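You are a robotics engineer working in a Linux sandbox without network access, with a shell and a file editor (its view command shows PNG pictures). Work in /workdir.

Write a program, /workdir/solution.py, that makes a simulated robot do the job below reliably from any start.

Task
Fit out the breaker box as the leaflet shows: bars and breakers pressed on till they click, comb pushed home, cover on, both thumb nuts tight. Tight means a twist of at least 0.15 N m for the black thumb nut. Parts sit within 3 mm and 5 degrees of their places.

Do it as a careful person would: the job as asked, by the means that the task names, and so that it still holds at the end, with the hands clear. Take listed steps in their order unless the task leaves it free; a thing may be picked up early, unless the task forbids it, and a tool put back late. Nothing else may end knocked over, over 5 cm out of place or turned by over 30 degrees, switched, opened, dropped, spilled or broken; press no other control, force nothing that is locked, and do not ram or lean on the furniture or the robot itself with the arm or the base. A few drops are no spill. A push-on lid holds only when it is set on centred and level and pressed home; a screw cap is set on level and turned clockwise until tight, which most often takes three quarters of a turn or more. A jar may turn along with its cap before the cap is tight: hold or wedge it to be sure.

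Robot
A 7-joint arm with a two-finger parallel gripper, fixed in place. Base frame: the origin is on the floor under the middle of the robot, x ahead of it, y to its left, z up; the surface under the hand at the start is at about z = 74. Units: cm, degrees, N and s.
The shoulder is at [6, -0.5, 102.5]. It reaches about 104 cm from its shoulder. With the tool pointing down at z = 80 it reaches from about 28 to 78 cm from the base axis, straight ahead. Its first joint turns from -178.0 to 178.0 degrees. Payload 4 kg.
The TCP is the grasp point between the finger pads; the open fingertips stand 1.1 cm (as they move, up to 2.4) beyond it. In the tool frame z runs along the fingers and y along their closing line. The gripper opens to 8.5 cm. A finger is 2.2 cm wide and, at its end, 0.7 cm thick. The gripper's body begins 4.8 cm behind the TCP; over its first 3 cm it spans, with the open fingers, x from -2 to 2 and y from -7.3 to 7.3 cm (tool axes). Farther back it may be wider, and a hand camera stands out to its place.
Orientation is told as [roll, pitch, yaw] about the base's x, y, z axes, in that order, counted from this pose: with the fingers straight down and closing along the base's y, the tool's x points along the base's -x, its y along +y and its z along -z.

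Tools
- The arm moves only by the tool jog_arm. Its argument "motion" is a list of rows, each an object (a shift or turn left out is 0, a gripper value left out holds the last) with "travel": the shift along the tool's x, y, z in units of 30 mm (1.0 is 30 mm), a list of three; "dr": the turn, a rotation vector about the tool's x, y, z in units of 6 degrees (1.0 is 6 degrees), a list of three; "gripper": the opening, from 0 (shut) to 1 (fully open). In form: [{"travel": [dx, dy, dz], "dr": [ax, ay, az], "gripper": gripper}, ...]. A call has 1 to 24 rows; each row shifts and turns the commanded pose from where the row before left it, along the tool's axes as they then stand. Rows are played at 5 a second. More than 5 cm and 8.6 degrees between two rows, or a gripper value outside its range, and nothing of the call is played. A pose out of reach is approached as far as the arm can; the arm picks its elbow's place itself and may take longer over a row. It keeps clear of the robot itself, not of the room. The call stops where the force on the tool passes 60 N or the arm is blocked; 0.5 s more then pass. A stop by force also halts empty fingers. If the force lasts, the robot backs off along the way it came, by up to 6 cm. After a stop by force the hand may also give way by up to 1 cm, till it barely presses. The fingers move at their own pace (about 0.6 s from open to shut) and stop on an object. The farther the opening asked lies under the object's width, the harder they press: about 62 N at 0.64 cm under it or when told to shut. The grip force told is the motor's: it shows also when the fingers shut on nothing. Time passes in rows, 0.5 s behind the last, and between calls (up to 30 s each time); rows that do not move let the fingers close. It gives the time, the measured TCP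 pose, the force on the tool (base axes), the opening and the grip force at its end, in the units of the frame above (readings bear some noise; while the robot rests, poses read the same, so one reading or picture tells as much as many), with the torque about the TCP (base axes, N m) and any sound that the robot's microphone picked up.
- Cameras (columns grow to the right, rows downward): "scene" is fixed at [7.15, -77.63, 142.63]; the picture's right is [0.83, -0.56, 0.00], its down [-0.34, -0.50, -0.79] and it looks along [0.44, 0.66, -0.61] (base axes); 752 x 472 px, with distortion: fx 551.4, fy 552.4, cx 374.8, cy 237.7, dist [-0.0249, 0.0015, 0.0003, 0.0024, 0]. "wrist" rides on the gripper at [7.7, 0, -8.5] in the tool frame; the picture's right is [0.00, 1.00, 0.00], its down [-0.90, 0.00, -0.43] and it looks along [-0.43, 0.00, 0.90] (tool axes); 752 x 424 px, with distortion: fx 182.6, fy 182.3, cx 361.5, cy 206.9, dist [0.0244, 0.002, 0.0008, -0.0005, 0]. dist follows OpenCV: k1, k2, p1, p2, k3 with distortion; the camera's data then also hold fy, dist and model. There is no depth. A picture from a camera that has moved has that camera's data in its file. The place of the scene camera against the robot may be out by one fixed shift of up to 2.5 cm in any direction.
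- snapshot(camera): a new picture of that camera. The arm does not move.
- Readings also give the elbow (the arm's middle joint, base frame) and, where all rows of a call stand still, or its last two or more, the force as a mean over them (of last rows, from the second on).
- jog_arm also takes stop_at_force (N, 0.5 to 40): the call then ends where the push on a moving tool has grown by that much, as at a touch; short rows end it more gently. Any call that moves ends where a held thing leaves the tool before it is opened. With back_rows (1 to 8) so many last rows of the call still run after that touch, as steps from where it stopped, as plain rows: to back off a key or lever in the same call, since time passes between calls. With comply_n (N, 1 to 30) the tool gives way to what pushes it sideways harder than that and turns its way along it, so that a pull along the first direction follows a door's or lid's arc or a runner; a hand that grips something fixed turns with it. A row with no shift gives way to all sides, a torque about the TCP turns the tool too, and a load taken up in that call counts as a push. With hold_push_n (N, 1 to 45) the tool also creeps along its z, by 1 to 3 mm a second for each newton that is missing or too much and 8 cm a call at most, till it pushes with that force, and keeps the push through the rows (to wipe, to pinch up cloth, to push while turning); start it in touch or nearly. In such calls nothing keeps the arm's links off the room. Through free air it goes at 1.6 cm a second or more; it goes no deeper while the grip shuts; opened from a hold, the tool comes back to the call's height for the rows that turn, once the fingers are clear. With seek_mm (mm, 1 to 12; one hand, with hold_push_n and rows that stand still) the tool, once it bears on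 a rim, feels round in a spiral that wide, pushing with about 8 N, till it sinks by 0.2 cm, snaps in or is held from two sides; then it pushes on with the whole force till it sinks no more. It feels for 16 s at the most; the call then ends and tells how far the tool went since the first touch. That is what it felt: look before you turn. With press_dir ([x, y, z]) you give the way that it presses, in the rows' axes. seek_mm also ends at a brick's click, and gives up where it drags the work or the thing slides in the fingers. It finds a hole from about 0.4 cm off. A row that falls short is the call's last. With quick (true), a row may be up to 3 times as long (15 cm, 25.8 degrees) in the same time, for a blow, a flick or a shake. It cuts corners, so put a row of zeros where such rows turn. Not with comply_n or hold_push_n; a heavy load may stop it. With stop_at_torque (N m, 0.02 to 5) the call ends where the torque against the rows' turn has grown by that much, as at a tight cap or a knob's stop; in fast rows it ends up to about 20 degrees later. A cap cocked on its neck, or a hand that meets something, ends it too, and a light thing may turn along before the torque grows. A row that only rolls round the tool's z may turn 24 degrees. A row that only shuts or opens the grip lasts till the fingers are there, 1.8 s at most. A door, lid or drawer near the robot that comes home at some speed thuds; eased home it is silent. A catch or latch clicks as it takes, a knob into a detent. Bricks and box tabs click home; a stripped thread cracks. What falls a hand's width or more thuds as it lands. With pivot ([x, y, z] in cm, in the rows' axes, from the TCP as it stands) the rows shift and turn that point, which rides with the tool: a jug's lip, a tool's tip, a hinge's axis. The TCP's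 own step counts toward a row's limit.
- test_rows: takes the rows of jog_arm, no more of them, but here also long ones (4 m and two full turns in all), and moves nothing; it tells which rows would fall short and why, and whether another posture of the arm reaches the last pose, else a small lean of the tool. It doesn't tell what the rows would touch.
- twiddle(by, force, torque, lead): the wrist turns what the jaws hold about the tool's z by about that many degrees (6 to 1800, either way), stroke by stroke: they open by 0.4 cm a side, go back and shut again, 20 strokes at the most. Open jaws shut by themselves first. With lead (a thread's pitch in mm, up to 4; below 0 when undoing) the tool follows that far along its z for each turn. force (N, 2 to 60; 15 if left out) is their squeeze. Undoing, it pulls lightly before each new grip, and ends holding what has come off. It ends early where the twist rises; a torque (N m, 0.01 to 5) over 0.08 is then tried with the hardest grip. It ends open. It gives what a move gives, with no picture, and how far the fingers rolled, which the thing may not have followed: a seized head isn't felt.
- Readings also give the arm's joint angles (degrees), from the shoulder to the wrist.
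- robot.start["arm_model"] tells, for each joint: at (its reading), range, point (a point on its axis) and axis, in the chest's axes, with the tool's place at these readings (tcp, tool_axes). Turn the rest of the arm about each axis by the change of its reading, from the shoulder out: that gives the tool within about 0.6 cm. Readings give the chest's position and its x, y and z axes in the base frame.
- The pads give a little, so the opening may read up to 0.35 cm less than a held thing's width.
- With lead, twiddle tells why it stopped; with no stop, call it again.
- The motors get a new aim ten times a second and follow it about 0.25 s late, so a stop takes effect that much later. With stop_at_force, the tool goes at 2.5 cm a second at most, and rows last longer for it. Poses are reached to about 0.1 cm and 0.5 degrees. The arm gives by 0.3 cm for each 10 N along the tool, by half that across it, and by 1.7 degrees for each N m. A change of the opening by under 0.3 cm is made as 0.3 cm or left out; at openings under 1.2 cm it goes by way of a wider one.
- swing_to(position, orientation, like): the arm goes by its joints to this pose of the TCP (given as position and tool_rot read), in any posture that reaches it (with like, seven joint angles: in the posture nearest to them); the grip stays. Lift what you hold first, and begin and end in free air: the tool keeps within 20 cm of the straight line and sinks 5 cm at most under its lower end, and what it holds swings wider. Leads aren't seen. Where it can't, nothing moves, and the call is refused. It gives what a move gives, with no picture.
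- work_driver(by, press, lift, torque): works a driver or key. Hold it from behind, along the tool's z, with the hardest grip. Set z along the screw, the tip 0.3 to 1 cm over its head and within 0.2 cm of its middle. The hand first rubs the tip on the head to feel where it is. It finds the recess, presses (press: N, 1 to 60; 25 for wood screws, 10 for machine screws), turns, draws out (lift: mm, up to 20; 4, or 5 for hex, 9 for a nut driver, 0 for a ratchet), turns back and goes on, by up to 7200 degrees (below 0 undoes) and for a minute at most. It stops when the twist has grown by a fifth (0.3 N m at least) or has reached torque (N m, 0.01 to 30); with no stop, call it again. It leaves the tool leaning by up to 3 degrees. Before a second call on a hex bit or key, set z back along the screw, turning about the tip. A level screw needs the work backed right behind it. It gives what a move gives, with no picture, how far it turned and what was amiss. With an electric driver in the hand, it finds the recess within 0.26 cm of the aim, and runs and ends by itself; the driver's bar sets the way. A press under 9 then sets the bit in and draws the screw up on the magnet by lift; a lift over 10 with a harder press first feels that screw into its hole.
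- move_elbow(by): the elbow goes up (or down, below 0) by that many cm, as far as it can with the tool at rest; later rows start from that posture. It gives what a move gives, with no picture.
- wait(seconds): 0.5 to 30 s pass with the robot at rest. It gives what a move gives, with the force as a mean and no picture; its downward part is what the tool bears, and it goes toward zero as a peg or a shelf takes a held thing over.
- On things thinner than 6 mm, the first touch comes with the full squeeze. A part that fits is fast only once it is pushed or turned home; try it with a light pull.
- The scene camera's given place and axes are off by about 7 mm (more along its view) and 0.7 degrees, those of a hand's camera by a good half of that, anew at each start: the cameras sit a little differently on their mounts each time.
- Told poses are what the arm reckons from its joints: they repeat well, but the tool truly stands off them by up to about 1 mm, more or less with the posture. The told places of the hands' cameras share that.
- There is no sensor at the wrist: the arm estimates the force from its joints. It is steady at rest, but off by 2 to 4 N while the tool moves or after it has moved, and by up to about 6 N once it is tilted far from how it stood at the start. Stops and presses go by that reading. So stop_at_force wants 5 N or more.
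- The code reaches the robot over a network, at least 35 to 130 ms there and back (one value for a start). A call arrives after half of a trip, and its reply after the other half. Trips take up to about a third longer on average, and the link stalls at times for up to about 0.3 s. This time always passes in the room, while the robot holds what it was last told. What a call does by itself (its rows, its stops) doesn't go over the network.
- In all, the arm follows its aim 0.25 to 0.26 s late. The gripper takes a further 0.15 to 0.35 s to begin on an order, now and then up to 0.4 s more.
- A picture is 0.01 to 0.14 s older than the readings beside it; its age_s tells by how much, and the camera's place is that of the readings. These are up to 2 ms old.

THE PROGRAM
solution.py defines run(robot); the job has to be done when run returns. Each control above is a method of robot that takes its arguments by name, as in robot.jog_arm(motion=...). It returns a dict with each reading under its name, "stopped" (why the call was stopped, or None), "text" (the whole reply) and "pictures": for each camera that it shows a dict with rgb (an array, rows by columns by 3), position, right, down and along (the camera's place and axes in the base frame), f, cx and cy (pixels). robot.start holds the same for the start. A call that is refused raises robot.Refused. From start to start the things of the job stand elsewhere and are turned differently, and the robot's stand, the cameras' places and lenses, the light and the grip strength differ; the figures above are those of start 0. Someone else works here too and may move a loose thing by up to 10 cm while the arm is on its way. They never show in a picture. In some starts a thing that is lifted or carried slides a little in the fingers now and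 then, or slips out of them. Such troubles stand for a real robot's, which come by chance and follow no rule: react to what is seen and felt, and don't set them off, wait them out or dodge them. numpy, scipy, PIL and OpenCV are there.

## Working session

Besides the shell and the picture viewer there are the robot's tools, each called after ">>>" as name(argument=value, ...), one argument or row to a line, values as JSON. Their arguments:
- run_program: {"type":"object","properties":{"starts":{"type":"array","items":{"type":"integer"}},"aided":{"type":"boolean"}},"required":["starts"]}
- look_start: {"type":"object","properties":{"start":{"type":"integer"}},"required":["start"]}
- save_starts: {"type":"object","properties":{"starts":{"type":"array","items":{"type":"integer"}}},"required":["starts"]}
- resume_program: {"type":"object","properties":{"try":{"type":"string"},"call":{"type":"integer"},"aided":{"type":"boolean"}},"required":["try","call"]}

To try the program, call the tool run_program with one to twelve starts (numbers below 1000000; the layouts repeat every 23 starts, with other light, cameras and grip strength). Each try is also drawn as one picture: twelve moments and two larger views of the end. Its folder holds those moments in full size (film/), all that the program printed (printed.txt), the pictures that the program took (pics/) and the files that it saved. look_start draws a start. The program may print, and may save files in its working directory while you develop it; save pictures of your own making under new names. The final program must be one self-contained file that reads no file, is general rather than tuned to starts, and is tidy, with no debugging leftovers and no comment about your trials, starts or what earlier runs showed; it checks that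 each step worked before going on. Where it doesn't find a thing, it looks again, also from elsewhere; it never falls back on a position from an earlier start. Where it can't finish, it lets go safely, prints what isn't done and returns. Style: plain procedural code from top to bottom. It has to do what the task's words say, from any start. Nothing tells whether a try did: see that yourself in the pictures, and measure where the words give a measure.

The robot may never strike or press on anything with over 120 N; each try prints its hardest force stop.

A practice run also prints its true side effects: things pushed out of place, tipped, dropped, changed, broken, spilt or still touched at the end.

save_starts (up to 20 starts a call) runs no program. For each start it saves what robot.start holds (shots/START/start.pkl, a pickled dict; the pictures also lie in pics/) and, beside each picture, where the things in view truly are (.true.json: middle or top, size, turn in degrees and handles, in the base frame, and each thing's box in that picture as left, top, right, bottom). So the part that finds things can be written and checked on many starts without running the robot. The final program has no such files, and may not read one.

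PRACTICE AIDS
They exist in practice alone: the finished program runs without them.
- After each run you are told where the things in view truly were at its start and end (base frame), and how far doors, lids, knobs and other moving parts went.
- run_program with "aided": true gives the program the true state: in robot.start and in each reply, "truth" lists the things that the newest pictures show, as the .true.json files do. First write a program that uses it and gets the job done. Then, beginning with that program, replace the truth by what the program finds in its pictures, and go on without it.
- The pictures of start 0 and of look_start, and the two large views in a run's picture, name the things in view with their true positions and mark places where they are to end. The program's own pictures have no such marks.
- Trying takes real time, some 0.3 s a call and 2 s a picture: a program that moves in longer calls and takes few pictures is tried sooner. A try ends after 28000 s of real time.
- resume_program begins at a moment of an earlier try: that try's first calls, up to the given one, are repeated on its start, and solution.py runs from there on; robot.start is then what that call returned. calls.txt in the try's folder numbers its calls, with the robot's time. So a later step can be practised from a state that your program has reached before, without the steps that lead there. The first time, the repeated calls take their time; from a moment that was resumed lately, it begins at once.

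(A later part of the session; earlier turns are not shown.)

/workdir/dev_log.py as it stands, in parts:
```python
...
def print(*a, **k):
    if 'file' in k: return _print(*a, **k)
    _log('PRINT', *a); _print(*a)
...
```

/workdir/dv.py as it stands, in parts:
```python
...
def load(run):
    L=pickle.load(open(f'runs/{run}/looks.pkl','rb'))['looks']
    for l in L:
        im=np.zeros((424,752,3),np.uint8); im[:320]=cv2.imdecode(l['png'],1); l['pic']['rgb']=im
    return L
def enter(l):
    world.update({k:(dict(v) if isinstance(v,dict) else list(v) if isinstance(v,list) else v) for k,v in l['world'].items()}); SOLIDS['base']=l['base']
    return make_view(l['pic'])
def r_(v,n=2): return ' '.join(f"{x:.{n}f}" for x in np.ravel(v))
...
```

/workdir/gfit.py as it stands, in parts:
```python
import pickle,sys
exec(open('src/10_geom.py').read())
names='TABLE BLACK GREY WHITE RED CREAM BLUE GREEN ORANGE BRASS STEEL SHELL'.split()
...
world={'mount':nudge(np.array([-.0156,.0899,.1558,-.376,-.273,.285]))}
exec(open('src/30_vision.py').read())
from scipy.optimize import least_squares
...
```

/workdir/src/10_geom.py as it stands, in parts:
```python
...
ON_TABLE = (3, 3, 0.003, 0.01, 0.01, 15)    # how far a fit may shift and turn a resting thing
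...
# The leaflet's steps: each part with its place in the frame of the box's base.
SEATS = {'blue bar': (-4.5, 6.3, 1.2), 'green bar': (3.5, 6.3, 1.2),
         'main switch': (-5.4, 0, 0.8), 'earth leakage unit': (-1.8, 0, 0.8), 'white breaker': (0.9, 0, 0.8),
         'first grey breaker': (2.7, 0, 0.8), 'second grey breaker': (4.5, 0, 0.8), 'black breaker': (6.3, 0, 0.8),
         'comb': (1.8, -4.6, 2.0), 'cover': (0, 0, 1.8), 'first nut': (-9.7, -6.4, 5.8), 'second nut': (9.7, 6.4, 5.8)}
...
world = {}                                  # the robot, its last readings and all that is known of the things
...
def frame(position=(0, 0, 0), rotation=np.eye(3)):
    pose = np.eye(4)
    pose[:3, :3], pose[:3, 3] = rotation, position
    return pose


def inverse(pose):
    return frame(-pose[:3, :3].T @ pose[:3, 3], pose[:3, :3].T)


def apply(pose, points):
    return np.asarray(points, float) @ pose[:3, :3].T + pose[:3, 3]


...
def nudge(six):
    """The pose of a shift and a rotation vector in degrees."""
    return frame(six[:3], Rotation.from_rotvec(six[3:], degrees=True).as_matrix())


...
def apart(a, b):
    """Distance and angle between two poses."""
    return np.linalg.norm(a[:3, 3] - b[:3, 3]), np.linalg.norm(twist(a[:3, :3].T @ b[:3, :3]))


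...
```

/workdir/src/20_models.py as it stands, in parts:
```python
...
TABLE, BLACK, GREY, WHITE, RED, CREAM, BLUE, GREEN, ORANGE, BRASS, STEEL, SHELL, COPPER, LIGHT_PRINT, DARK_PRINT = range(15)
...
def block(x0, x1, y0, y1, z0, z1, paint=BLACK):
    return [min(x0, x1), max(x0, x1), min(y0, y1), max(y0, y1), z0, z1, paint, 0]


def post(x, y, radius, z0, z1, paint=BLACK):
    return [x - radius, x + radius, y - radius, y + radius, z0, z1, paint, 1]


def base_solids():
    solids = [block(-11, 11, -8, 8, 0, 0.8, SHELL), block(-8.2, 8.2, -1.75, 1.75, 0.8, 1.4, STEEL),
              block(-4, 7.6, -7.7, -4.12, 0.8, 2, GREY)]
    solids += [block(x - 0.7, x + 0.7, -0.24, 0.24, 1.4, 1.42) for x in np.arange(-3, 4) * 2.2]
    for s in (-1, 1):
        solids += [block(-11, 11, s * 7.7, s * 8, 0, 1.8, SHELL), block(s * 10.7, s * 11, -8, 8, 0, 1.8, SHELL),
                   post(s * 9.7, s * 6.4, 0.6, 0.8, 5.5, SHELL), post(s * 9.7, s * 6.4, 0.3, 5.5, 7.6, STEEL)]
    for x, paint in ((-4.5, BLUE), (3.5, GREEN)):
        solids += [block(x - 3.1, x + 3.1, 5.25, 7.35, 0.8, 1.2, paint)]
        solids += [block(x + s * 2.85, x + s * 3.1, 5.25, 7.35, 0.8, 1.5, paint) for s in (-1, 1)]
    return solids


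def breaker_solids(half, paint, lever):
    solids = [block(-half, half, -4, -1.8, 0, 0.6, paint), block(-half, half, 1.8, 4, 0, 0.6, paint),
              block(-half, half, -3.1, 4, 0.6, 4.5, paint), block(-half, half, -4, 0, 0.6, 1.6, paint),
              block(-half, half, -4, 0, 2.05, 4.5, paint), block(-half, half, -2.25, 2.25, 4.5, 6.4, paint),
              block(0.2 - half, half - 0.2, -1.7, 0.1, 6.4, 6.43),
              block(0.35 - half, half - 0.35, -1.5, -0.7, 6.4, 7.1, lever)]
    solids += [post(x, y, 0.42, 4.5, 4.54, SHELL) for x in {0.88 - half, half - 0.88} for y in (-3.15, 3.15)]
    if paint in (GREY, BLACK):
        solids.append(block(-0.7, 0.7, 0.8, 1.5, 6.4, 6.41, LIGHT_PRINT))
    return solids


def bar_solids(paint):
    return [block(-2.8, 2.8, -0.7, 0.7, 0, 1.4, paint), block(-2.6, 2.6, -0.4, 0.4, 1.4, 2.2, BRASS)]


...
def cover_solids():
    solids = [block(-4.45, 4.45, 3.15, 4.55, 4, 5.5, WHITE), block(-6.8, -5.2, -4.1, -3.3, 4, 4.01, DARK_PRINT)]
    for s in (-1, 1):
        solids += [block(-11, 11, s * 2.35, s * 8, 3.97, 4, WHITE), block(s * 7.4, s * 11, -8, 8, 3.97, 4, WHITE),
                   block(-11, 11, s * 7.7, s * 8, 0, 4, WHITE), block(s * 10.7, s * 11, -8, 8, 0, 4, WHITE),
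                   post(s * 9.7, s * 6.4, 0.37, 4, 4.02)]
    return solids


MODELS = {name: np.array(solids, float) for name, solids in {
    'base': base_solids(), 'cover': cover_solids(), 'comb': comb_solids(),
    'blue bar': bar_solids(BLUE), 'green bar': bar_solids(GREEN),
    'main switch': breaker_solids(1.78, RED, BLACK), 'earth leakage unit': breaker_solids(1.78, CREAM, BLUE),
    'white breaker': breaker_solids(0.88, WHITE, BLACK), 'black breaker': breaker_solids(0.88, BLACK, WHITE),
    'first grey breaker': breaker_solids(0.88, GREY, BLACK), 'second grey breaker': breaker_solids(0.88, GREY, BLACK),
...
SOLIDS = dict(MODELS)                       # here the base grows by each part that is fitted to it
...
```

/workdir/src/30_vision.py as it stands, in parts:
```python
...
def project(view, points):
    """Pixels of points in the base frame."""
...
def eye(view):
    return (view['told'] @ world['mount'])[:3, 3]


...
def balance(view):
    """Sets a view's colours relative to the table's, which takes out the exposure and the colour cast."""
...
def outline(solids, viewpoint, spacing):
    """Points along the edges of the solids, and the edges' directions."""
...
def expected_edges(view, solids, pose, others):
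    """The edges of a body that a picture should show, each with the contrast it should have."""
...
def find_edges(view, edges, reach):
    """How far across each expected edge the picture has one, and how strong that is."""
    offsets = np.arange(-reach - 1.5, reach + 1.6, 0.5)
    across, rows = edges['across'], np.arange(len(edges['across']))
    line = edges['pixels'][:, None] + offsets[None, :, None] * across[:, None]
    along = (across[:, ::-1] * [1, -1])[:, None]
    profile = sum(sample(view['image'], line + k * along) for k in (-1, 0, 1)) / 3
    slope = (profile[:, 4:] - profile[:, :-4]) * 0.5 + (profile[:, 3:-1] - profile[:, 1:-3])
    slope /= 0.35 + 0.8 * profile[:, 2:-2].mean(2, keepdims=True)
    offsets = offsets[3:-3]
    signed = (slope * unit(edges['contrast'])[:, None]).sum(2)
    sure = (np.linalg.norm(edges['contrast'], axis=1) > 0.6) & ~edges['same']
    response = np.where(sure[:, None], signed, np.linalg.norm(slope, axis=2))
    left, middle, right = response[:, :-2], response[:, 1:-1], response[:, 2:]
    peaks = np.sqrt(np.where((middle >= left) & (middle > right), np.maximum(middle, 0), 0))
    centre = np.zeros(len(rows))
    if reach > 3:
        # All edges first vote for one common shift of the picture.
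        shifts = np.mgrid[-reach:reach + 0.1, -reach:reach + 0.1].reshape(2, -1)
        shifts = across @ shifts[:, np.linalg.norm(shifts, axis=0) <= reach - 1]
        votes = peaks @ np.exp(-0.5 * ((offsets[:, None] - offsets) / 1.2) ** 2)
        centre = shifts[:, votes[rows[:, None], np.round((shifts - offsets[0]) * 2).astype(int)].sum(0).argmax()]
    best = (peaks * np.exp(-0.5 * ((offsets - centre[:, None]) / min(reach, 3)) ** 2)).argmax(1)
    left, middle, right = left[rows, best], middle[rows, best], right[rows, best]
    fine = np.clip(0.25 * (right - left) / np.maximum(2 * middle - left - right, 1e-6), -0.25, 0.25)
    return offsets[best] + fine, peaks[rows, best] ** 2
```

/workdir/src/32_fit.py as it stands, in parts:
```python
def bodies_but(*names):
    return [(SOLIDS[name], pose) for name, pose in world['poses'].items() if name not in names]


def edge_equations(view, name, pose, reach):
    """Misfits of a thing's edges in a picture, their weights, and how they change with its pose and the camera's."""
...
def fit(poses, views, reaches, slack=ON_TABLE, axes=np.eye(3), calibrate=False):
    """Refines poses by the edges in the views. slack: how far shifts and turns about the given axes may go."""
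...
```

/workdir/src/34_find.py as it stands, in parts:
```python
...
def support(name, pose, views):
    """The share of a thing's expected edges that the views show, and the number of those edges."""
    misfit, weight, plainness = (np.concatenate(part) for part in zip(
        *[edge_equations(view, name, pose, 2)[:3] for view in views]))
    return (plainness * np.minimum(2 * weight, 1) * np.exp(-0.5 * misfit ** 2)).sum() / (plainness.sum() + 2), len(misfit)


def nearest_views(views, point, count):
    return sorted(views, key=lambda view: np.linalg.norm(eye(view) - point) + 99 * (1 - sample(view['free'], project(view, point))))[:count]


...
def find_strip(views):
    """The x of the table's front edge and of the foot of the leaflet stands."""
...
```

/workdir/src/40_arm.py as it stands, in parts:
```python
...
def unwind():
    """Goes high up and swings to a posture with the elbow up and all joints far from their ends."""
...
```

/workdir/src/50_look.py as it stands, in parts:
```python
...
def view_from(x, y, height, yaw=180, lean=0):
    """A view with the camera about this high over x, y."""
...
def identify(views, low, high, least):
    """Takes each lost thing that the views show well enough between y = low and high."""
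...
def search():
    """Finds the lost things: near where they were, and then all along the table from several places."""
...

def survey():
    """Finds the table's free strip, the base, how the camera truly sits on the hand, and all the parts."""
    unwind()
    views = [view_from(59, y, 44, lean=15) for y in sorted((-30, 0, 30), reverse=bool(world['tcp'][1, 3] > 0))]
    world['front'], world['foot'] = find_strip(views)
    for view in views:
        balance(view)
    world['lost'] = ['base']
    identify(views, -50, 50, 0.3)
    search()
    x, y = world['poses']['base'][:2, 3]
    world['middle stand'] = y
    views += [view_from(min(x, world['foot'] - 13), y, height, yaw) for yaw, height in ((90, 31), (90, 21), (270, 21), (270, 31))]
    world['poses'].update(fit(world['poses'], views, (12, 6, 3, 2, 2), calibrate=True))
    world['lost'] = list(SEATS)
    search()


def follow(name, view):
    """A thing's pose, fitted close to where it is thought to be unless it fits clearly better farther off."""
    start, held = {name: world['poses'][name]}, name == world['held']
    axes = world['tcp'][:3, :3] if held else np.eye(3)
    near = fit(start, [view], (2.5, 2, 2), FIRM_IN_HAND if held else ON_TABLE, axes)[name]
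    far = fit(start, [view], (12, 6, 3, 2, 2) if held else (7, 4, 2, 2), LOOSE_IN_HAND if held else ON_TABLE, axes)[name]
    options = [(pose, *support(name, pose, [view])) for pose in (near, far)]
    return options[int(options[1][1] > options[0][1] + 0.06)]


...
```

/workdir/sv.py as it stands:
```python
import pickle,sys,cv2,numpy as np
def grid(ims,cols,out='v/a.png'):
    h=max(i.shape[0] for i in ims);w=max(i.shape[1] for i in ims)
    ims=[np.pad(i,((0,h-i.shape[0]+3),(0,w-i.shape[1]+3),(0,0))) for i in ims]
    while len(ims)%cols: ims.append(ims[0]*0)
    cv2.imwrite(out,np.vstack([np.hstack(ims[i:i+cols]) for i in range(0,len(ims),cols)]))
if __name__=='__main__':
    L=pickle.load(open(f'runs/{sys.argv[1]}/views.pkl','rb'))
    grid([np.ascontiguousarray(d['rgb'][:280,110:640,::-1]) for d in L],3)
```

View /workdir/v/a.png

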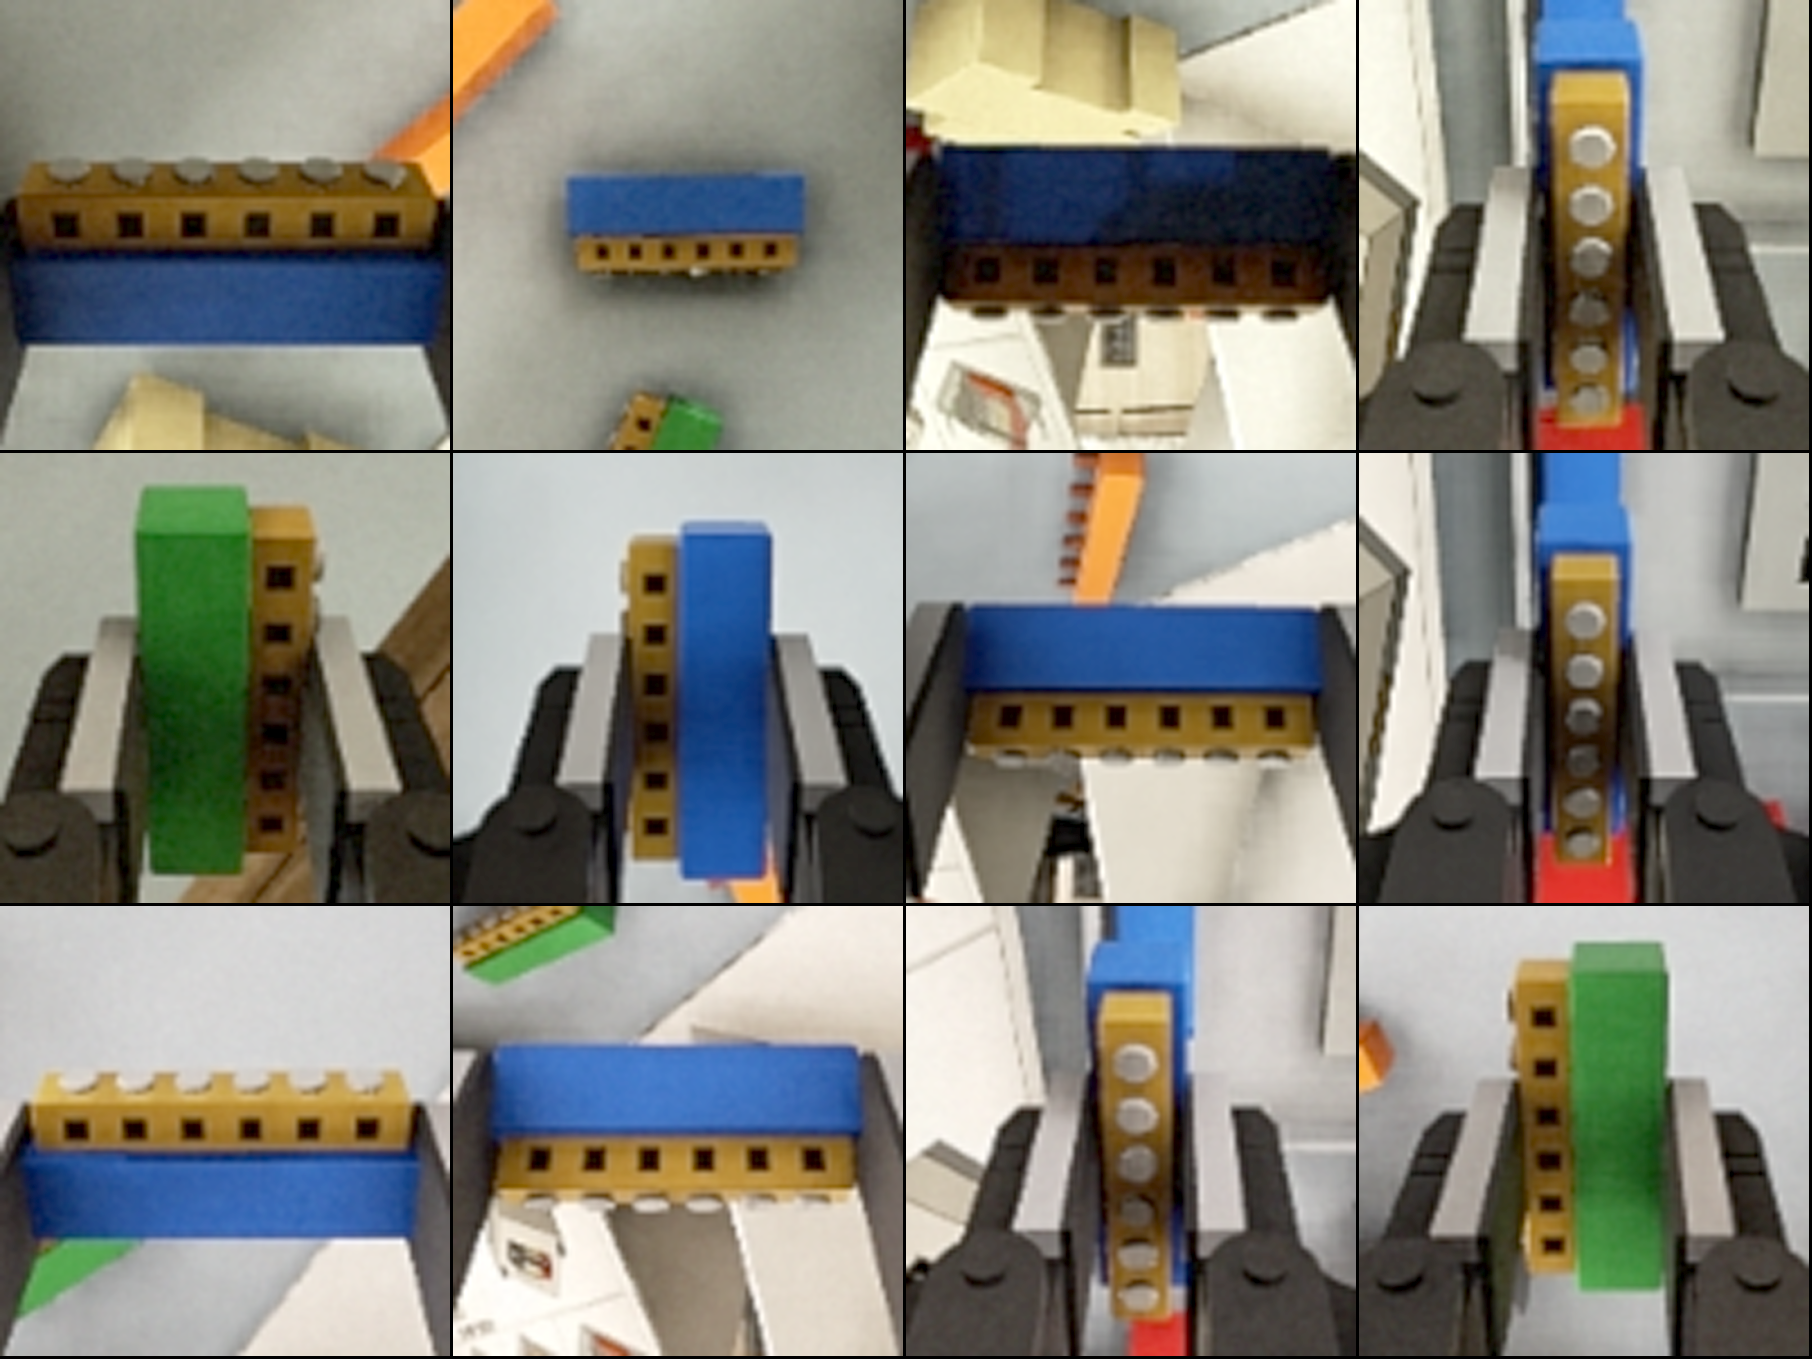

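```bash
cd /workdir && export OMP_NUM_THREADS=1 OPENBLAS_NUM_THREADS=1; cat > mf.py <<'E'
"""joint fit of model dimensions"""
from dv import *
from scipy.spatial import cKDTree
def mounts(run,L):
    import os
    f=f'runs/{run}/mount.pkl'
    if not os.path.exists(f):
        k=next(i for i,l in enumerate(L) if l['asked'] is not None); w=L[k]['world']; V=[]
        for l in L[:k]: l['world'].update(front=w['front'],foot=w['foot']); V.append(enter(l))
        world.update(mount=w['mount'].copy(),poses=dict(w['poses']))
        for it in range(2): world['poses'].update(fit({'base':world['poses']['base']},V[:7],(6,3,2,2),calibrate=True))
        for it in range(2): world['poses'].update(fit(world['poses'],V,(3,2,2),calibrate=True))
        pickle.dump(world['mount'],open(f,'wb'))
    return pickle.load(open(f,'rb'))
def refine(build,theta,items,iters=6,free=None):
    """items: dict(look,name,mount,held); build(theta,name)->solids"""
    keys=list(theta) if free is None else free
    for it in items:
        it['view']=enter(it['look']); it['world']=dict(world); it['world']['mount']=it['mount']; it['pose']=it.get('pose',world['poses'][it['name']])
    for rnd in range(iters):
        H=np.eye(len(keys))*4.; g=np.zeros(len(keys)); qs=[]
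        for it in items:
            world.update(it['world']); n=it['name']; v=it['view']; SOLIDS['base']=it['look']['base']; SOLIDS[n]=np.array(build(theta,n),float)
            held=world['held']==n; slack=(.1,.05,.1,1,3,1) if held else ON_TABLE; axes=world['tcp'][:3,:3] if held else np.eye(3)
            p=it['pose']=fit({n:it['pose']},[v],(3,2) if rnd==0 else (2,),slack,axes)[n]
            q=support(n,p,[v])[0]; qs.append(q)
            if q<.45: continue
            mis,w,_,rate=edge_equations(v,n,p,2); e=expected_edges(v,SOLIDS[n],p,bodies_but(n))
            o=eye(v); sp=max(0.2,np.linalg.norm(o-p[:3,3])/55); vp=apply(inverse(p),o); loc=outline(SOLIDS[n],vp,sp)[0]
            idx=cKDTree(loc).query(apply(inverse(p),e['points']))[1]; J=[]
            for k in keys:
                for eps in (1e-5,-1e-5):
                    l2=outline(np.array(build(dict(theta,**{k:theta[k]+eps}),n),float),vp,sp)[0]
                    if l2.shape==loc.shape and np.abs(l2-loc).max()<1e-3: break
                else: l2=loc
                J.append(((project(v,apply(p,l2[idx]))-e['pixels'])*e['across']).sum(1)/eps)
            J=np.array(J).T; A=rate[:,:6]; w=w/(1+(mis/.6)**2); own=np.kron(np.eye(2),axes.T@p[:3,:3])/np.array(slack)[:,None]
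            AA=np.linalg.inv((A.T*w)@A+own.T@own); JA=(J.T*w)@A
            H+=(J.T*w)@J-JA@AA@JA.T; g+=(J.T*w)@mis-JA@AA@((A.T*w)@mis)
        d=np.linalg.solve(H,g)
        for k,x in zip(keys,d): theta[k]+=x
        print(f'q {np.mean(qs):.3f}',' '.join(f'{k}={theta[k]:.3f}' for k in keys))
    print('sd',r_(np.sqrt(np.diag(np.linalg.inv(H))),3))
    return theta
E
cat > m1.py <<'E'
from mf import *
def bar(t,n):
    s=[block(-t['hx'],t['hx'],-t['hy'],t['hy'],0,t['h'],BLUE if 'blue' in n else GREEN),block(-t['bx'],t['bx'],-t['by'],t['by'],t['h'],t['bh'],BRASS)]
    for x in np.arange(-2.5,3)*t['p']: s+=[post(x,0,t['r'],t['bh'],t['sh'],STEEL),block(x-t['w'],x+t['w'],-t['by']-.005,t['by']+.005,t['z']-t['w'],t['z']+t['w'])]
    return s
items=[]
for run in ('023_start23','023_start26','023_start43','023_start44','023_start32'):
    L=load(run); m=mounts(run,L)
    for l in L:
        n=l['world']['held'] or (l['asked'] or [''])[0]
        if 'bar' in n: items.append(dict(look=l,name=n,mount=m))
print(len(items))
refine(bar,dict(hx=2.8,hy=.7,h=1.4,bx=2.6,by=.45,bh=2.15,p=.8,r=.28,sh=2.23,w=.16,z=1.77),items,7)
E
python3 m1.py
```

```text
81
q 0.737 hx=2.789 hy=0.686 h=1.374 bx=2.604 by=0.457 bh=2.151 p=0.807 r=0.270 sh=2.241 w=0.152 z=1.749
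q 0.760 hx=2.780 hy=0.677 h=1.366 bx=2.602 by=0.459 bh=2.152 p=0.809 r=0.263 sh=2.262 w=0.152 z=1.745
q 0.766 hx=2.775 hy=0.670 h=1.363 bx=2.602 by=0.459 bh=2.156 p=0.809 r=0.260 sh=2.277 w=0.152 z=1.744
q 0.768 hx=2.772 hy=0.665 h=1.362 bx=2.602 by=0.458 bh=2.158 p=0.810 r=0.258 sh=2.284 w=0.152 z=1.745
q 0.770 hx=2.770 hy=0.662 h=1.361 bx=2.603 by=0.458 bh=2.160 p=0.810 r=0.258 sh=2.287 w=0.153 z=1.745
q 0.772 hx=2.769 hy=0.660 h=1.361 bx=2.603 by=0.457 bh=2.162 p=0.811 r=0.258 sh=2.288 w=0.153 z=1.746
q 0.774 hx=2.768 hy=0.659 h=1.361 bx=2.603 by=0.457 bh=2.162 p=0.811 r=0.257 sh=2.288 w=0.153 z=1.746
sd 0.007 0.004 0.007 0.008 0.004 0.008 0.002 0.004 0.011 0.003 0.007
```

```bash
cd /workdir && export OMP_NUM_THREADS=1 OPENBLAS_NUM_THREADS=1; python3 - <<'E'
def sub(f,a,b):
    s=open(f).read(); assert s.count(a)==1,(f,a,s.count(a)); open(f,'w').write(s.replace(a,b))
sub('src/30_vision.py',"""    slope /= 0.35 + 0.8 * profile[:, 2:-2].mean(2, keepdims=True)
""","""    slope /= 0.35 + 0.8 * profile.mean((1, 2), keepdims=True)
""")
s=open('m1.py').read().replace("refine(bar,dict(hx=2.8,hy=.7,h=1.4,bx=2.6,by=.45,bh=2.15,p=.8,r=.28,sh=2.23,w=.16,z=1.77),items,7)","""import dv,mf
G=float(sys.argv[1]); b0=dv.balance
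def bal(v): b0(v); v['image']=v['image']**G
dv.balance=bal
refine(bar,dict(hx=2.8,hy=.7,h=1.4,bx=2.6,by=.45,bh=2.18,p=.81,r=.26,sh=2.29,w=.16,z=1.77),items,6)""")
open('m1.py','w').write(s)
E
(python3 m1.py 1 | tail -2 & python3 m1.py 1.6 | tail -2 > /tmp/o2; wait; cat /tmp/o2)
```

```text
q 0.791 hx=2.779 hy=0.685 h=1.375 bx=2.594 by=0.441 bh=2.174 p=0.809 r=0.248 sh=2.310 w=0.165 z=1.755
sd 0.006 0.004 0.007 0.008 0.004 0.007 0.002 0.003 0.010 0.003 0.007
q 0.774 hx=2.790 hy=0.699 h=1.385 bx=2.590 by=0.437 bh=2.185 p=0.808 r=0.241 sh=2.323 w=0.175 z=1.764
sd 0.006 0.004 0.007 0.007 0.004 0.007 0.002 0.003 0.010 0.004 0.008
```

```bash
cd /workdir && export OMP_NUM_THREADS=1 OPENBLAS_NUM_THREADS=1; cat > ed.py <<'E'
def sub(f,a,b):
    s=open('src/'+f if f[0].isdigit() else f).read(); assert s.count(a)==1,(f,a,s.count(a)); open('src/'+f if f[0].isdigit() else f,'w').write(s.replace(a,b))
E
python3 - <<'E'
from ed import sub
sub('30_vision.py',"""    slope = (profile[:, 4:] - profile[:, :-4]) * 0.5 + (profile[:, 3:-1] - profile[:, 1:-3])
    slope /= 0.35 + 0.8 * profile.mean((1, 2), keepdims=True)
""","""    level = profile.mean((1, 2), keepdims=True) + 0.02
    profile = (profile / level) ** 1.5 * level / 1.5 / (0.35 + 0.8 * level)
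    slope = (profile[:, 4:] - profile[:, :-4]) * 0.5 + (profile[:, 3:-1] - profile[:, 1:-3])
""")
sub('20_models.py',"""    return [block(-2.8, 2.8, -0.7, 0.7, 0, 1.4, paint), block(-2.6, 2.6, -0.4, 0.4, 1.4, 2.2, BRASS)]
""","""    solids = [block(-2.8, 2.8, -0.7, 0.7, 0, 1.4, paint), block(-2.6, 2.6, -0.44, 0.44, 1.4, 2.2, BRASS)]
    for x in np.arange(-2.5, 3) * 0.81:
        solids += [post(x, 0, 0.25, 2.2, 2.32, STEEL), block(x - 0.17, x + 0.17, -0.441, 0.441, 1.6, 1.94)]
    return solids
""")
sub('20_models.py',"0.24, 1.4, 1.42)","0.24, 1.4, 1.401)")
sub('20_models.py',"6.4, 6.43)","6.4, 6.401)")
sub('20_models.py',"4.5, 4.54, SHELL","4.5, 4.501, SHELL")
sub('20_models.py',"0.37, 4, 4.02)","0.37, 4, 4.001)")
sub('20_models.py',"6.4, 6.41, LIGHT","6.4, 6.401, LIGHT")
sub('20_models.py',"4, 4.01, DARK","4, 4.001, DARK")
E
cat > m2.py <<'E'
from mf import *
import dv
def brk(t,n):
    half=t['wide'] if n in('main switch','earth leakage unit') else t['narrow']; paint,lever=MODELS[n][0,6],MODELS[n][7,6]
    L,N,S,T=t['L'],t['N'],t['S'],t['T']
    s=[block(-half,half,-L,-t['notch'],0,t['nz'],paint),block(-half,half,t['notch'],L,0,t['nz'],paint),block(-half,half,-3.1,L,t['nz'],S,paint),block(-half,half,-L,0,t['nz'],t['s0'],paint),block(-half,half,-L,0,t['s1'],S,paint),block(-half,half,-N,N,S,T,paint),
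       block(t['pm']-half,half-t['pm'],t['p0'],t['p1'],T,T+.001),block(t['lm']-half,half-t['lm'],t['l0'],t['l1'],T,t['lz'],lever)]
    s+=[post(x,y,t['r'],S,S+.001,SHELL) for x in ((-t['sx'],t['sx']) if half>1 else (0,)) for y in (-t['sy'],t['sy'])]
    if paint in (GREY,BLACK): s.append(block(-0.7,0.7,0.8,1.5,T,T+.001,LIGHT_PRINT))
    return s
def base(t,n):
    s=[block(-t['X'],t['X'],-t['Y'],t['Y'],0,.8,SHELL),block(-t['rx'],t['rx'],-t['ry'],t['ry'],.8,t['rz'],STEEL),block(t['s0'],t['s1'],t['sf'],t['sb'],.8,t['sz'],GREY)]
    s+=[block(x-t['hx'],x+t['hx'],-t['hy'],t['hy'],t['rz'],t['rz']+.001) for x in np.arange(-3,4)*t['hp']]
    for k in(-1,1): s+=[block(-t['X'],t['X'],k*t['Yi'],k*t['Y'],0,t['W'],SHELL),block(k*t['Xi'],k*t['X'],-t['Y'],t['Y'],0,t['W'],SHELL),post(k*t['px'],k*t['py'],t['pr'],.8,t['pz'],SHELL),post(k*t['px'],k*t['py'],t['tr'],t['pz'],t['tz'],STEEL)]
    for x,p in((t['bx'],BLUE),(t['gx'],GREEN)):
        s+=[block(x-t['ex'],x+t['ex'],t['e0'],t['e1'],.8,t['ez'],p)]+[block(x+k*t['ei'],x+k*t['ex'],t['e0'],t['e1'],.8,t['lz'],p) for k in(-1,1)]
    return s
items=[]; what=sys.argv[1]
for run in ('023_start23','023_start26','023_start43','023_start44','023_start32'):
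    L=load(run); m=mounts(run,L); last=L[14]['world']
    for i,l in enumerate(L):
        if i<14:
            if i<3: continue
            l['world'].update(poses=dict(last['poses']),front=last['front'],foot=last['foot'])
        if what=='base':
            if len(l['base'])<30 and np.hypot(*(l['world']['poses']['base']-l['world']['tcp'])[:2,3])<17: l['base']=MODELS['base']; items.append(dict(look=l,name='base',mount=m))
        elif i>=14:
            for n,p in l['world']['poses'].items():
                if ('break' in n or 'switch' in n or 'unit' in n) and np.hypot(*(p[:2,3]-l['pic']['position'][:2]))<11: items.append(dict(look=l,name=n,mount=m))
print(len(items))
if what=='base': refine(base,dict(X=11,Y=8,Xi=10.7,Yi=7.7,W=1.8,rx=8.2,ry=1.75,rz=1.4,s0=-4,s1=7.6,sf=-7.7,sb=-4.12,sz=2,hx=.7,hy=.24,hp=2.2,px=9.7,py=6.4,pr=.6,pz=5.5,tr=.3,tz=7.6,bx=-4.5,gx=3.5,ex=3.1,ei=2.85,e0=5.25,e1=7.35,ez=1.2,lz=1.5),items,4,free='X Y Xi Yi W rx ry rz s0 s1 sb sz hx hy hp px py pr pz tr tz bx gx ex ei e0 e1 ez lz'.split())
else: refine(brk,dict(wide=1.78,narrow=.88,L=4,N=2.25,S=4.5,T=6.4,notch=1.8,nz=.6,s0=1.6,s1=2.05,pm=.2,p0=-1.7,p1=.1,lm=.35,l0=-1.5,l1=-.7,lz=7.1,r=.42,sx=.9,sy=3.15),items,5)
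E
rm -f runs/023*/mount.pkl; python3 m1.py 1 | tail -2;  (python3 m2.py base | tail -2 & python3 m2.py brk | tail -3 > /tmp/o2; wait; cat /tmp/o2)
```

```text
q 0.786 hx=2.789 hy=0.699 h=1.384 bx=2.589 by=0.436 bh=2.183 p=0.807 r=0.240 sh=2.322 w=0.176 z=1.761
sd 0.006 0.004 0.007 0.007 0.004 0.007 0.002 0.003 0.010 0.003 0.007
q 0.828 X=10.906 Y=7.923 Xi=10.628 Yi=7.635 W=1.955 rx=8.119 ry=1.723 rz=1.510 s0=-3.920 s1=7.575 sb=-4.094 sz=2.151 hx=0.699 hy=0.252 hp=2.183 px=9.642 py=6.353 pr=0.564 pz=5.668 tr=0.296 tz=7.569 bx=-4.474 gx=3.448 ex=3.075 ei=2.851 e0=5.171 e1=7.163 ez=1.343 lz=1.617
sd 0.005 0.004 0.004 0.004 0.007 0.005 0.002 0.007 0.007 0.006 0.004 0.005 0.004 0.002 0.002 0.006 0.006 0.005 0.017 0.005 0.015 0.007 0.007 0.005 0.012 0.004 0.009 0.016 0.022
q 0.607 wide=1.745 narrow=0.863 L=3.987 N=2.225 S=4.488 T=6.388 notch=1.825 nz=0.603 s0=1.498 s1=2.040 pm=0.167 p0=-1.696 p1=0.113 lm=0.295 l0=-1.516 l1=-0.688 lz=7.057 r=0.346 sx=0.903 sy=3.213
q 0.607 wide=1.745 narrow=0.863 L=3.987 N=2.224 S=4.488 T=6.389 notch=1.825 nz=0.603 s0=1.492 s1=2.030 pm=0.167 p0=-1.696 p1=0.113 lm=0.294 l0=-1.516 l1=-0.685 lz=7.056 r=0.346 sx=0.903 sy=3.213
sd 0.007 0.007 0.008 0.007 0.022 0.020 0.024 0.019 0.109 0.082 0.011 0.011 0.010 0.015 0.024 0.017 0.033 0.005 0.010 0.009
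```

```bash
cd /workdir && export OMP_NUM_THREADS=1 OPENBLAS_NUM_THREADS=1; cat > m3.py <<'E'
from mf import *
for run in ('023_start23','023_start26','023_start29','023_start43','023_start44','023_start32'):
    L=load(run); m=mounts(run,L); last=L[14]['world']; V=[]
    for i,l in enumerate(L[:14]):
        l['world'].update(poses=dict(last['poses']),front=last['front'],foot=last['foot']); V.append(enter(l))
    lens0=V[0]['lens']
    for free in ((),(12,),(13,),(14,),(12,13,14,15,16)):
        world['mount']=m.copy(); p=last['poses']['base']; th=np.zeros(5)
        def setl(th):
            for v in V: v['lens']=(lens0[0]*(1+th[0]),lens0[1]*(1+th[0]),lens0[2]+th[3],lens0[3]+th[4],lens0[4]+th[1],*lens0[5:])
            SOLIDS['base']=MODELS['base']*np.r_[[1+th[2]]*4,1,1,1,1]
        for rnd in range(4):
            A=[];M=[];W=[]
            for v in V:
                setl(th); mis,w,_,rate=edge_equations(v,'base',p,3 if rnd==0 else 2)
                if len(mis)<30: continue
                e=expected_edges(v,SOLIDS['base'],p,bodies_but('base')); J=[]
                for k in range(5):
                    d=np.eye(5)[k]*1e-4; setl(th+d); pts=apply(p,apply(inverse(p),e['points'])*[1+d[2],1+d[2],1]); J.append(((project(v,pts)-e['pixels'])*e['across']).sum(1)/1e-4)
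                A.append(np.c_[rate,np.array(J).T]);M.append(mis);W.append(w/(1+(mis/.6)**2))
            A,M,W=np.vstack(A),np.concatenate(M),np.concatenate(W); pr=np.array([0,0,1e9,1e9,1e9,0]+[1e-2]*6+[1e15]*5); pr[list(free)]=1e-3
            H=(A.T*W)@A+np.diag(pr); s=np.linalg.solve(H,(A.T*W)@M); p=p@nudge(s[:6]); world['mount']=world['mount']@nudge(s[6:12]); th+=s[12:]
        print(run[-2:],free,'mount',six(world['mount']),'f,k1,size',r_(th[:3],4),'c',r_(th[3:]),'fit %.1f'%W.sum())
E
python3 m3.py
```

```text
23 () mount 0.47 0.19 0.13 /0.03 0.04 0.03 f,k1,size 0.0000 0.0000 0.0000 c -0.00 -0.00 fit 2511.5
23 (12,) mount 0.47 0.19 0.11 /0.03 0.04 0.03 f,k1,size 0.0007 0.0000 0.0000 c -0.00 -0.00 fit 2543.8
23 (13,) mount 0.47 0.20 0.11 /0.04 0.04 0.02 f,k1,size 0.0000 0.0007 0.0000 c -0.00 -0.00 fit 2541.2
23 (14,) mount 0.47 0.19 0.13 /0.03 0.04 0.03 f,k1,size 0.0000 0.0000 0.0001 c -0.00 -0.00 fit 2545.3
23 (12, 13, 14, 15, 16) mount 0.45 0.19 0.12 /0.12 0.03 0.01 f,k1,size 0.0002 0.0008 0.0007 c -0.28 -0.38 fit 2564.3
26 () mount -0.18 0.45 1.12 /-0.16 -0.24 0.19 f,k1,size 0.0000 0.0000 -0.0000 c -0.00 -0.00 fit 2674.2
26 (12,) mount -0.18 0.45 1.10 /-0.16 -0.24 0.19 f,k1,size 0.0009 0.0000 -0.0000 c -0.00 -0.00 fit 2677.8
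26 (13,) mount -0.18 0.45 1.09 /-0.16 -0.25 0.18 f,k1,size 0.0000 0.0012 -0.0000 c -0.00 -0.00 fit 2692.8
26 (14,) mount -0.18 0.42 1.13 /-0.21 -0.25 0.18 f,k1,size -0.0000 0.0000 -0.0018 c -0.00 -0.00 fit 2660.1
26 (12, 13, 14, 15, 16) mount -0.20 0.41 1.15 /-0.13 -0.25 0.17 f,k1,size -0.0015 0.0011 -0.0015 c -0.27 -0.38 fit 2676.6
29 () mount 0.38 -0.22 -0.50 /0.11 -0.16 -0.02 f,k1,size -0.0000 -0.0000 0.0000 c 0.00 -0.00 fit 2115.4
29 (12,) mount 0.38 -0.22 -0.48 /0.11 -0.16 -0.02 f,k1,size -0.0009 -0.0000 0.0000 c 0.00 -0.00 fit 2114.8
29 (13,) mount 0.39 -0.21 -0.46 /0.11 -0.18 -0.03 f,k1,size -0.0000 -0.0015 -0.0000 c 0.00 -0.00 fit 2109.9
29 (14,) mount 0.38 -0.22 -0.51 /0.11 -0.16 -0.02 f,k1,size -0.0000 -0.0000 0.0004 c 0.00 -0.00 fit 2113.4
29 (12, 13, 14, 15, 16) mount 0.41 -0.23 -0.39 /0.23 -0.16 -0.02 f,k1,size -0.0021 -0.0013 -0.0003 c 0.23 -0.51 fit 2140.0
43 () mount 0.28 -0.08 -0.38 /0.04 -0.08 -0.02 f,k1,size 0.0000 0.0000 -0.0000 c -0.00 -0.00 fit 2204.4
43 (12,) mount 0.28 -0.07 -0.41 /0.06 -0.08 -0.02 f,k1,size 0.0020 0.0000 -0.0000 c -0.00 -0.00 fit 2210.4
43 (13,) mount 0.28 -0.08 -0.39 /0.05 -0.08 -0.03 f,k1,size 0.0000 0.0006 -0.0000 c -0.00 -0.00 fit 2203.1
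43 (14,) mount 0.28 -0.09 -0.37 /0.03 -0.08 -0.02 f,k1,size 0.0000 0.0000 -0.0007 c -0.00 -0.00 fit 2200.1
43 (12, 13, 14, 15, 16) mount 0.25 -0.13 -0.37 /0.18 -0.09 -0.04 f,k1,size 0.0004 0.0006 0.0004 c -0.30 -0.86 fit 2250.9
44 () mount 0.26 0.01 0.59 /-0.02 -0.35 0.20 f,k1,size 0.0000 0.0000 -0.0000 c -0.00 -0.00 fit 2673.8
44 (12,) mount 0.26 0.01 0.55 /-0.01 -0.35 0.20 f,k1,size 0.0021 0.0000 0.0000 c -0.00 -0.00 fit 2711.1
44 (13,) mount 0.26 0.01 0.59 /-0.02 -0.35 0.20 f,k1,size 0.0000 0.0003 0.0000 c -0.00 -0.00 fit 2706.5
44 (14,) mount 0.26 0.01 0.59 /-0.02 -0.35 0.20 f,k1,size 0.0000 0.0000 0.0001 c -0.00 -0.00 fit 2709.7
44 (12, 13, 14, 15, 16) mount 0.24 -0.03 0.57 /0.09 -0.36 0.19 f,k1,size 0.0013 0.0005 0.0008 c -0.30 -0.67 fit 2744.5
32 () mount -0.15 0.16 -0.33 /0.01 0.38 -0.15 f,k1,size 0.0000 0.0000 -0.0000 c -0.00 -0.00 fit 2586.3
32 (12,) mount -0.16 0.17 -0.39 /0.02 0.38 -0.15 f,k1,size 0.0026 0.0000 -0.0000 c -0.00 -0.00 fit 2588.1
32 (13,) mount -0.15 0.16 -0.35 /0.01 0.38 -0.15 f,k1,size 0.0000 0.0005 -0.0000 c -0.00 -0.00 fit 2581.9
32 (14,) mount -0.16 0.14 -0.33 /-0.03 0.38 -0.15 f,k1,size 0.0000 0.0000 -0.0014 c -0.00 -0.00 fit 2573.5
32 (12, 13, 14, 15, 16) mount -0.16 0.11 -0.32 /0.10 0.38 -0.15 f,k1,size 0.0002 0.0005 -0.0006 c -0.09 -0.72 fit 2588.4
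```

```bash
cd /workdir && export OMP_NUM_THREADS=1 OPENBLAS_NUM_THREADS=1; python3 - <<'E'
from ed import sub
sub('20_models.py',"5.25, 7.35, 0.8, 1.2","5.2, 7.2, 0.8, 1.2")
sub('20_models.py',"5.25, 7.35, 0.8, 1.5","5.2, 7.2, 0.8, 1.5")
sub('10_geom.py',"(-4.5, 6.3, 1.2), 'green bar': (3.5, 6.3, 1.2)","(-4.5, 6.2, 1.2), 'green bar': (3.5, 6.2, 1.2)")
sub('20_models.py',"block(0.2 - half, half - 0.2, -1.7","block(0.17 - half, half - 0.17, -1.7")
sub('20_models.py',"block(0.35 - half, half - 0.35, -1.5","block(0.3 - half, half - 0.3, -1.5")
sub('20_models.py',"post(x, y, 0.42, 4.5, 4.501, SHELL) for x in {0.88 - half, half - 0.88} for y in (-3.15, 3.15)","post(x, y, 0.36, 4.5, 4.501, SHELL) for x in {0.87 - half, half - 0.87} for y in (-3.2, 3.2)")
sub('20_models.py',"0.6, 1.6, paint","0.6, 1.5, paint")
s=open('src/20_models.py').read().replace('breaker_solids(1.78','breaker_solids(1.76').replace('breaker_solids(0.88','breaker_solids(0.87'); open('src/20_models.py','w').write(s)
E
cat > m4.py <<'E'
from mf import *
S=eval(sys.argv[1]); bad=0;n=0;t0=time.time()
for run in ('023_start23','023_start26','023_start29','023_start43','023_start44','023_start32'):
    L=load(run); m=mounts(run,L); last=L[14]['world']; V=[]
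    for i,l in enumerate(L[:7]):
        l['world'].update(poses={'base':last['poses']['base']},front=last['front'],foot=last['foot']); V.append(enter(l))
    rg=np.random.default_rng(1)
    for k in range(8):
        e=rg.normal(size=6)*[.45,.45,.8,.4,.4,.4]; world['mount']=m@nudge(e)
        p=fit({'base':last['poses']['base']},nearest_views(V[:3],last['poses']['base'][:3,3],1),(12,6,3,2))
        for r in S: p=fit(p,V,r,calibrate=True)
        d=apart(m,world['mount']); n+=1
        if d[0]>.12: bad+=1; print(run,r_(e),'->',r_(d),r_([support('base',p['base'],[v])[0] for v in V]))
print(S,bad,n,(time.time()-t0)/n)
E
(python3 m4.py "[(12,6,3,2,2)]" & python3 m4.py "[(16,12,8,4),(8,6,3),(6,3,2,2)]" > /tmp/o2; wait; cat /tmp/o2)
```

```text
023_start23 -1.22 -0.85 -0.14 -0.17 0.09 0.09 -> 1.08 0.89 0.58 0.73 0.68 0.50 0.55 0.33 0.37
023_start23 0.95 -0.50 -0.30 0.82 0.26 0.27 -> 1.93 1.18 0.87 0.82 0.61 0.13 0.22 0.57 0.49
023_start26 -1.22 -0.85 -0.14 -0.17 0.09 0.09 -> 2.14 3.63 0.46 0.35 0.21 0.28 0.29 0.45 0.54
023_start26 0.95 -0.50 -0.30 0.82 0.26 0.27 -> 1.53 0.16 0.77 0.86 0.65 0.45 0.42 0.59 0.59
023_start26 -0.23 -0.74 0.13 0.04 -0.49 -0.27 -> 1.11 1.28 0.73 0.19 0.20 0.68 0.81 0.32 0.31
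023_start29 -1.22 -0.85 -0.14 -0.17 0.09 0.09 -> 1.80 2.09 0.31 0.15 0.80 0.49 0.56 0.25 0.27
023_start29 0.95 -0.50 -0.30 0.82 0.26 0.27 -> 1.74 1.27 0.66 0.84 0.85 0.25 0.24 0.49 0.50
023_start43 -1.22 -0.85 -0.14 -0.17 0.09 0.09 -> 1.62 3.09 0.63 0.16 0.09 0.20 0.22 0.81 0.80
023_start43 0.95 -0.50 -0.30 0.82 0.26 0.27 -> 1.96 0.80 0.65 0.76 0.80 0.16 0.18 0.48 0.44
023_start44 -1.22 -0.85 -0.14 -0.17 0.09 0.09 -> 0.78 0.58 0.88 0.86 0.71 0.56 0.58 0.20 0.29
023_start44 0.95 -0.50 -0.30 0.82 0.26 0.27 -> 1.37 1.89 0.62 0.73 0.67 0.78 0.68 0.17 0.24
023_start32 -1.22 -0.85 -0.14 -0.17 0.09 0.09 -> 1.26 1.25 0.57 0.70 0.83 0.46 0.51 0.36 0.43
023_start32 0.95 -0.50 -0.30 0.82 0.26 0.27 -> 1.63 0.19 0.65 0.88 0.81 0.38 0.37 0.62 0.58
023_start32 -0.23 -0.74 0.13 0.04 -0.49 -0.27 -> 1.39 1.73 0.11 0.26 0.75 0.67 0.86 0.37 0.41
[(12, 6, 3, 2, 2)] 14 48 0.8695818185806274
023_start23 -1.22 -0.85 -0.14 -0.17 0.09 0.09 -> 1.29 1.57 0.16 0.15 0.67 0.84 0.88 0.33 0.39
023_start23 0.95 -0.50 -0.30 0.82 0.26 0.27 -> 2.21 2.11 0.33 0.09 0.36 0.13 0.32 0.83 0.68
023_start26 -1.22 -0.85 -0.14 -0.17 0.09 0.09 -> 3.34 5.88 0.48 0.34 0.45 0.20 0.16 0.52 0.51
023_start26 0.95 -0.50 -0.30 0.82 0.26 0.27 -> 1.57 0.24 0.77 0.86 0.65 0.46 0.43 0.59 0.59
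023_start29 -1.22 -0.85 -0.14 -0.17 0.09 0.09 -> 1.76 3.77 0.14 0.20 0.72 0.83 0.90 0.25 0.26
023_start29 0.95 -0.50 -0.30 0.82 0.26 0.27 -> 1.77 1.21 0.66 0.84 0.85 0.25 0.24 0.49 0.49
023_start43 0.95 -0.50 -0.30 0.82 0.26 0.27 -> 2.09 1.10 0.66 0.75 0.78 0.14 0.27 0.46 0.41
023_start32 -1.22 -0.85 -0.14 -0.17 0.09 0.09 -> 1.53 1.93 0.12 0.28 0.77 0.71 0.78 0.37 0.39
023_start32 0.95 -0.50 -0.30 0.82 0.26 0.27 -> 2.07 2.93 0.50 0.42 0.61 0.36 0.37 0.45 0.65
[(16, 12, 8, 4), (8, 6, 3), (6, 3, 2, 2)] 9 48 1.8108144799868267
```

```bash
cd /workdir && export OMP_NUM_THREADS=1 OPENBLAS_NUM_THREADS=1; python3 - <<'E'
from ed import sub
s=open('src/50_look.py').read()
a=s.index('def survey():'); b=s.index('def follow(')
s=s[:a]+'''def calibrate(high, close):
    """Finds how the camera truly sits on the hand, from views of the base; True if they then all agree."""
    results = []
    for shift in sorted(np.mgrid[-1:2, -1:2, 0:1].reshape(3, -1).T, key=np.linalg.norm):
        world['mount'] = frame(0.7 * shift)
        poses = fit(world['poses'], high, (8, 4, 2))
        for reaches in ((12, 8, 4), (6, 3, 2, 2)):
            poses = fit(poses, high + close, reaches, calibrate=True)
        results.append((min(support('base', poses['base'], [view])[0] for view in close), world['mount'], poses))
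        if results[-1][0] > 0.7:
            break
    agreement, world['mount'], world['poses'] = max(results, key=lambda result: result[0])
    return agreement > 0.55


def survey():
    """Finds the table's free strip, the base, the camera's place and all the parts."""
    unwind()
    for _ in range(3):
        high = [view_from(59, y, 44, lean=15) for y in sorted((-30, 0, 30), reverse=bool(world['tcp'][1, 3] > 0))]
        world['front'], world['foot'] = find_strip(high)
        for view in high:
            balance(view)
        world.update({'poses': {}, 'lost': ['base']})
        identify(high, -50, 50, 0.3)
        search()
        x, world['middle stand'] = world['poses']['base'][:2, 3]
        close = [view_from(min(x, world['foot'] - 13), world['middle stand'], height, yaw)
                 for yaw, height in ((90, 31), (90, 21), (270, 21), (270, 31))]
        if calibrate(high, close):
            break
    world['lost'] = list(SEATS)
    search()


'''+s[b:]
open('src/50_look.py','w').write(s)
E
cat > m4.py <<'E'
from mf import *
bad=0;n=0;t0=time.time()
for run in sys.argv[1:]:
    L=load(run); m=mounts(run,L); last=L[14]['world']; V=[]
    for i,l in enumerate(L[:7]):
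        l['world'].update(poses={'base':last['poses']['base']},front=last['front'],foot=last['foot']); V.append(enter(l))
    rg=np.random.default_rng(int(run[-2:])); T=[v['told'] for v in V]
    for k in range(10):
        e=rg.normal(size=6)*[.5,.5,.8,.4,.4,.4]; world['mount']=np.eye(4)
        for v,t in zip(V,T): v['told']=t@m@nudge(e)
        world['poses']=fit({'base':last['poses']['base']},nearest_views(V[:3],last['poses']['base'][:3,3],1),(12,6,3,2))
        ok=calibrate(V[:3],V[3:])
        d=apart(np.eye(4),nudge(e)@world['mount']); n+=1
        if d[0]>.12 or not ok: bad+=1; print(run,ok,r_(e),'->',r_(d),r_([support('base',world['poses']['base'],[v])[0] for v in V]))
print(bad,n,(time.time()-t0)/n)
E
rm -f runs/023*/mount.pkl; (python3 m4.py 023_start{23,26,29} & python3 m4.py 023_start{43,44,32} > /tmp/o2; wait; cat /tmp/o2)
```

```text
023_start26 False 1.17 -0.97 0.12 0.40 0.46 -0.17 -> 1.19 0.53 0.77 0.89 0.83 0.46 0.42 0.47 0.43
1 30 4.018954030672709
0 30 3.2811115741729737
```

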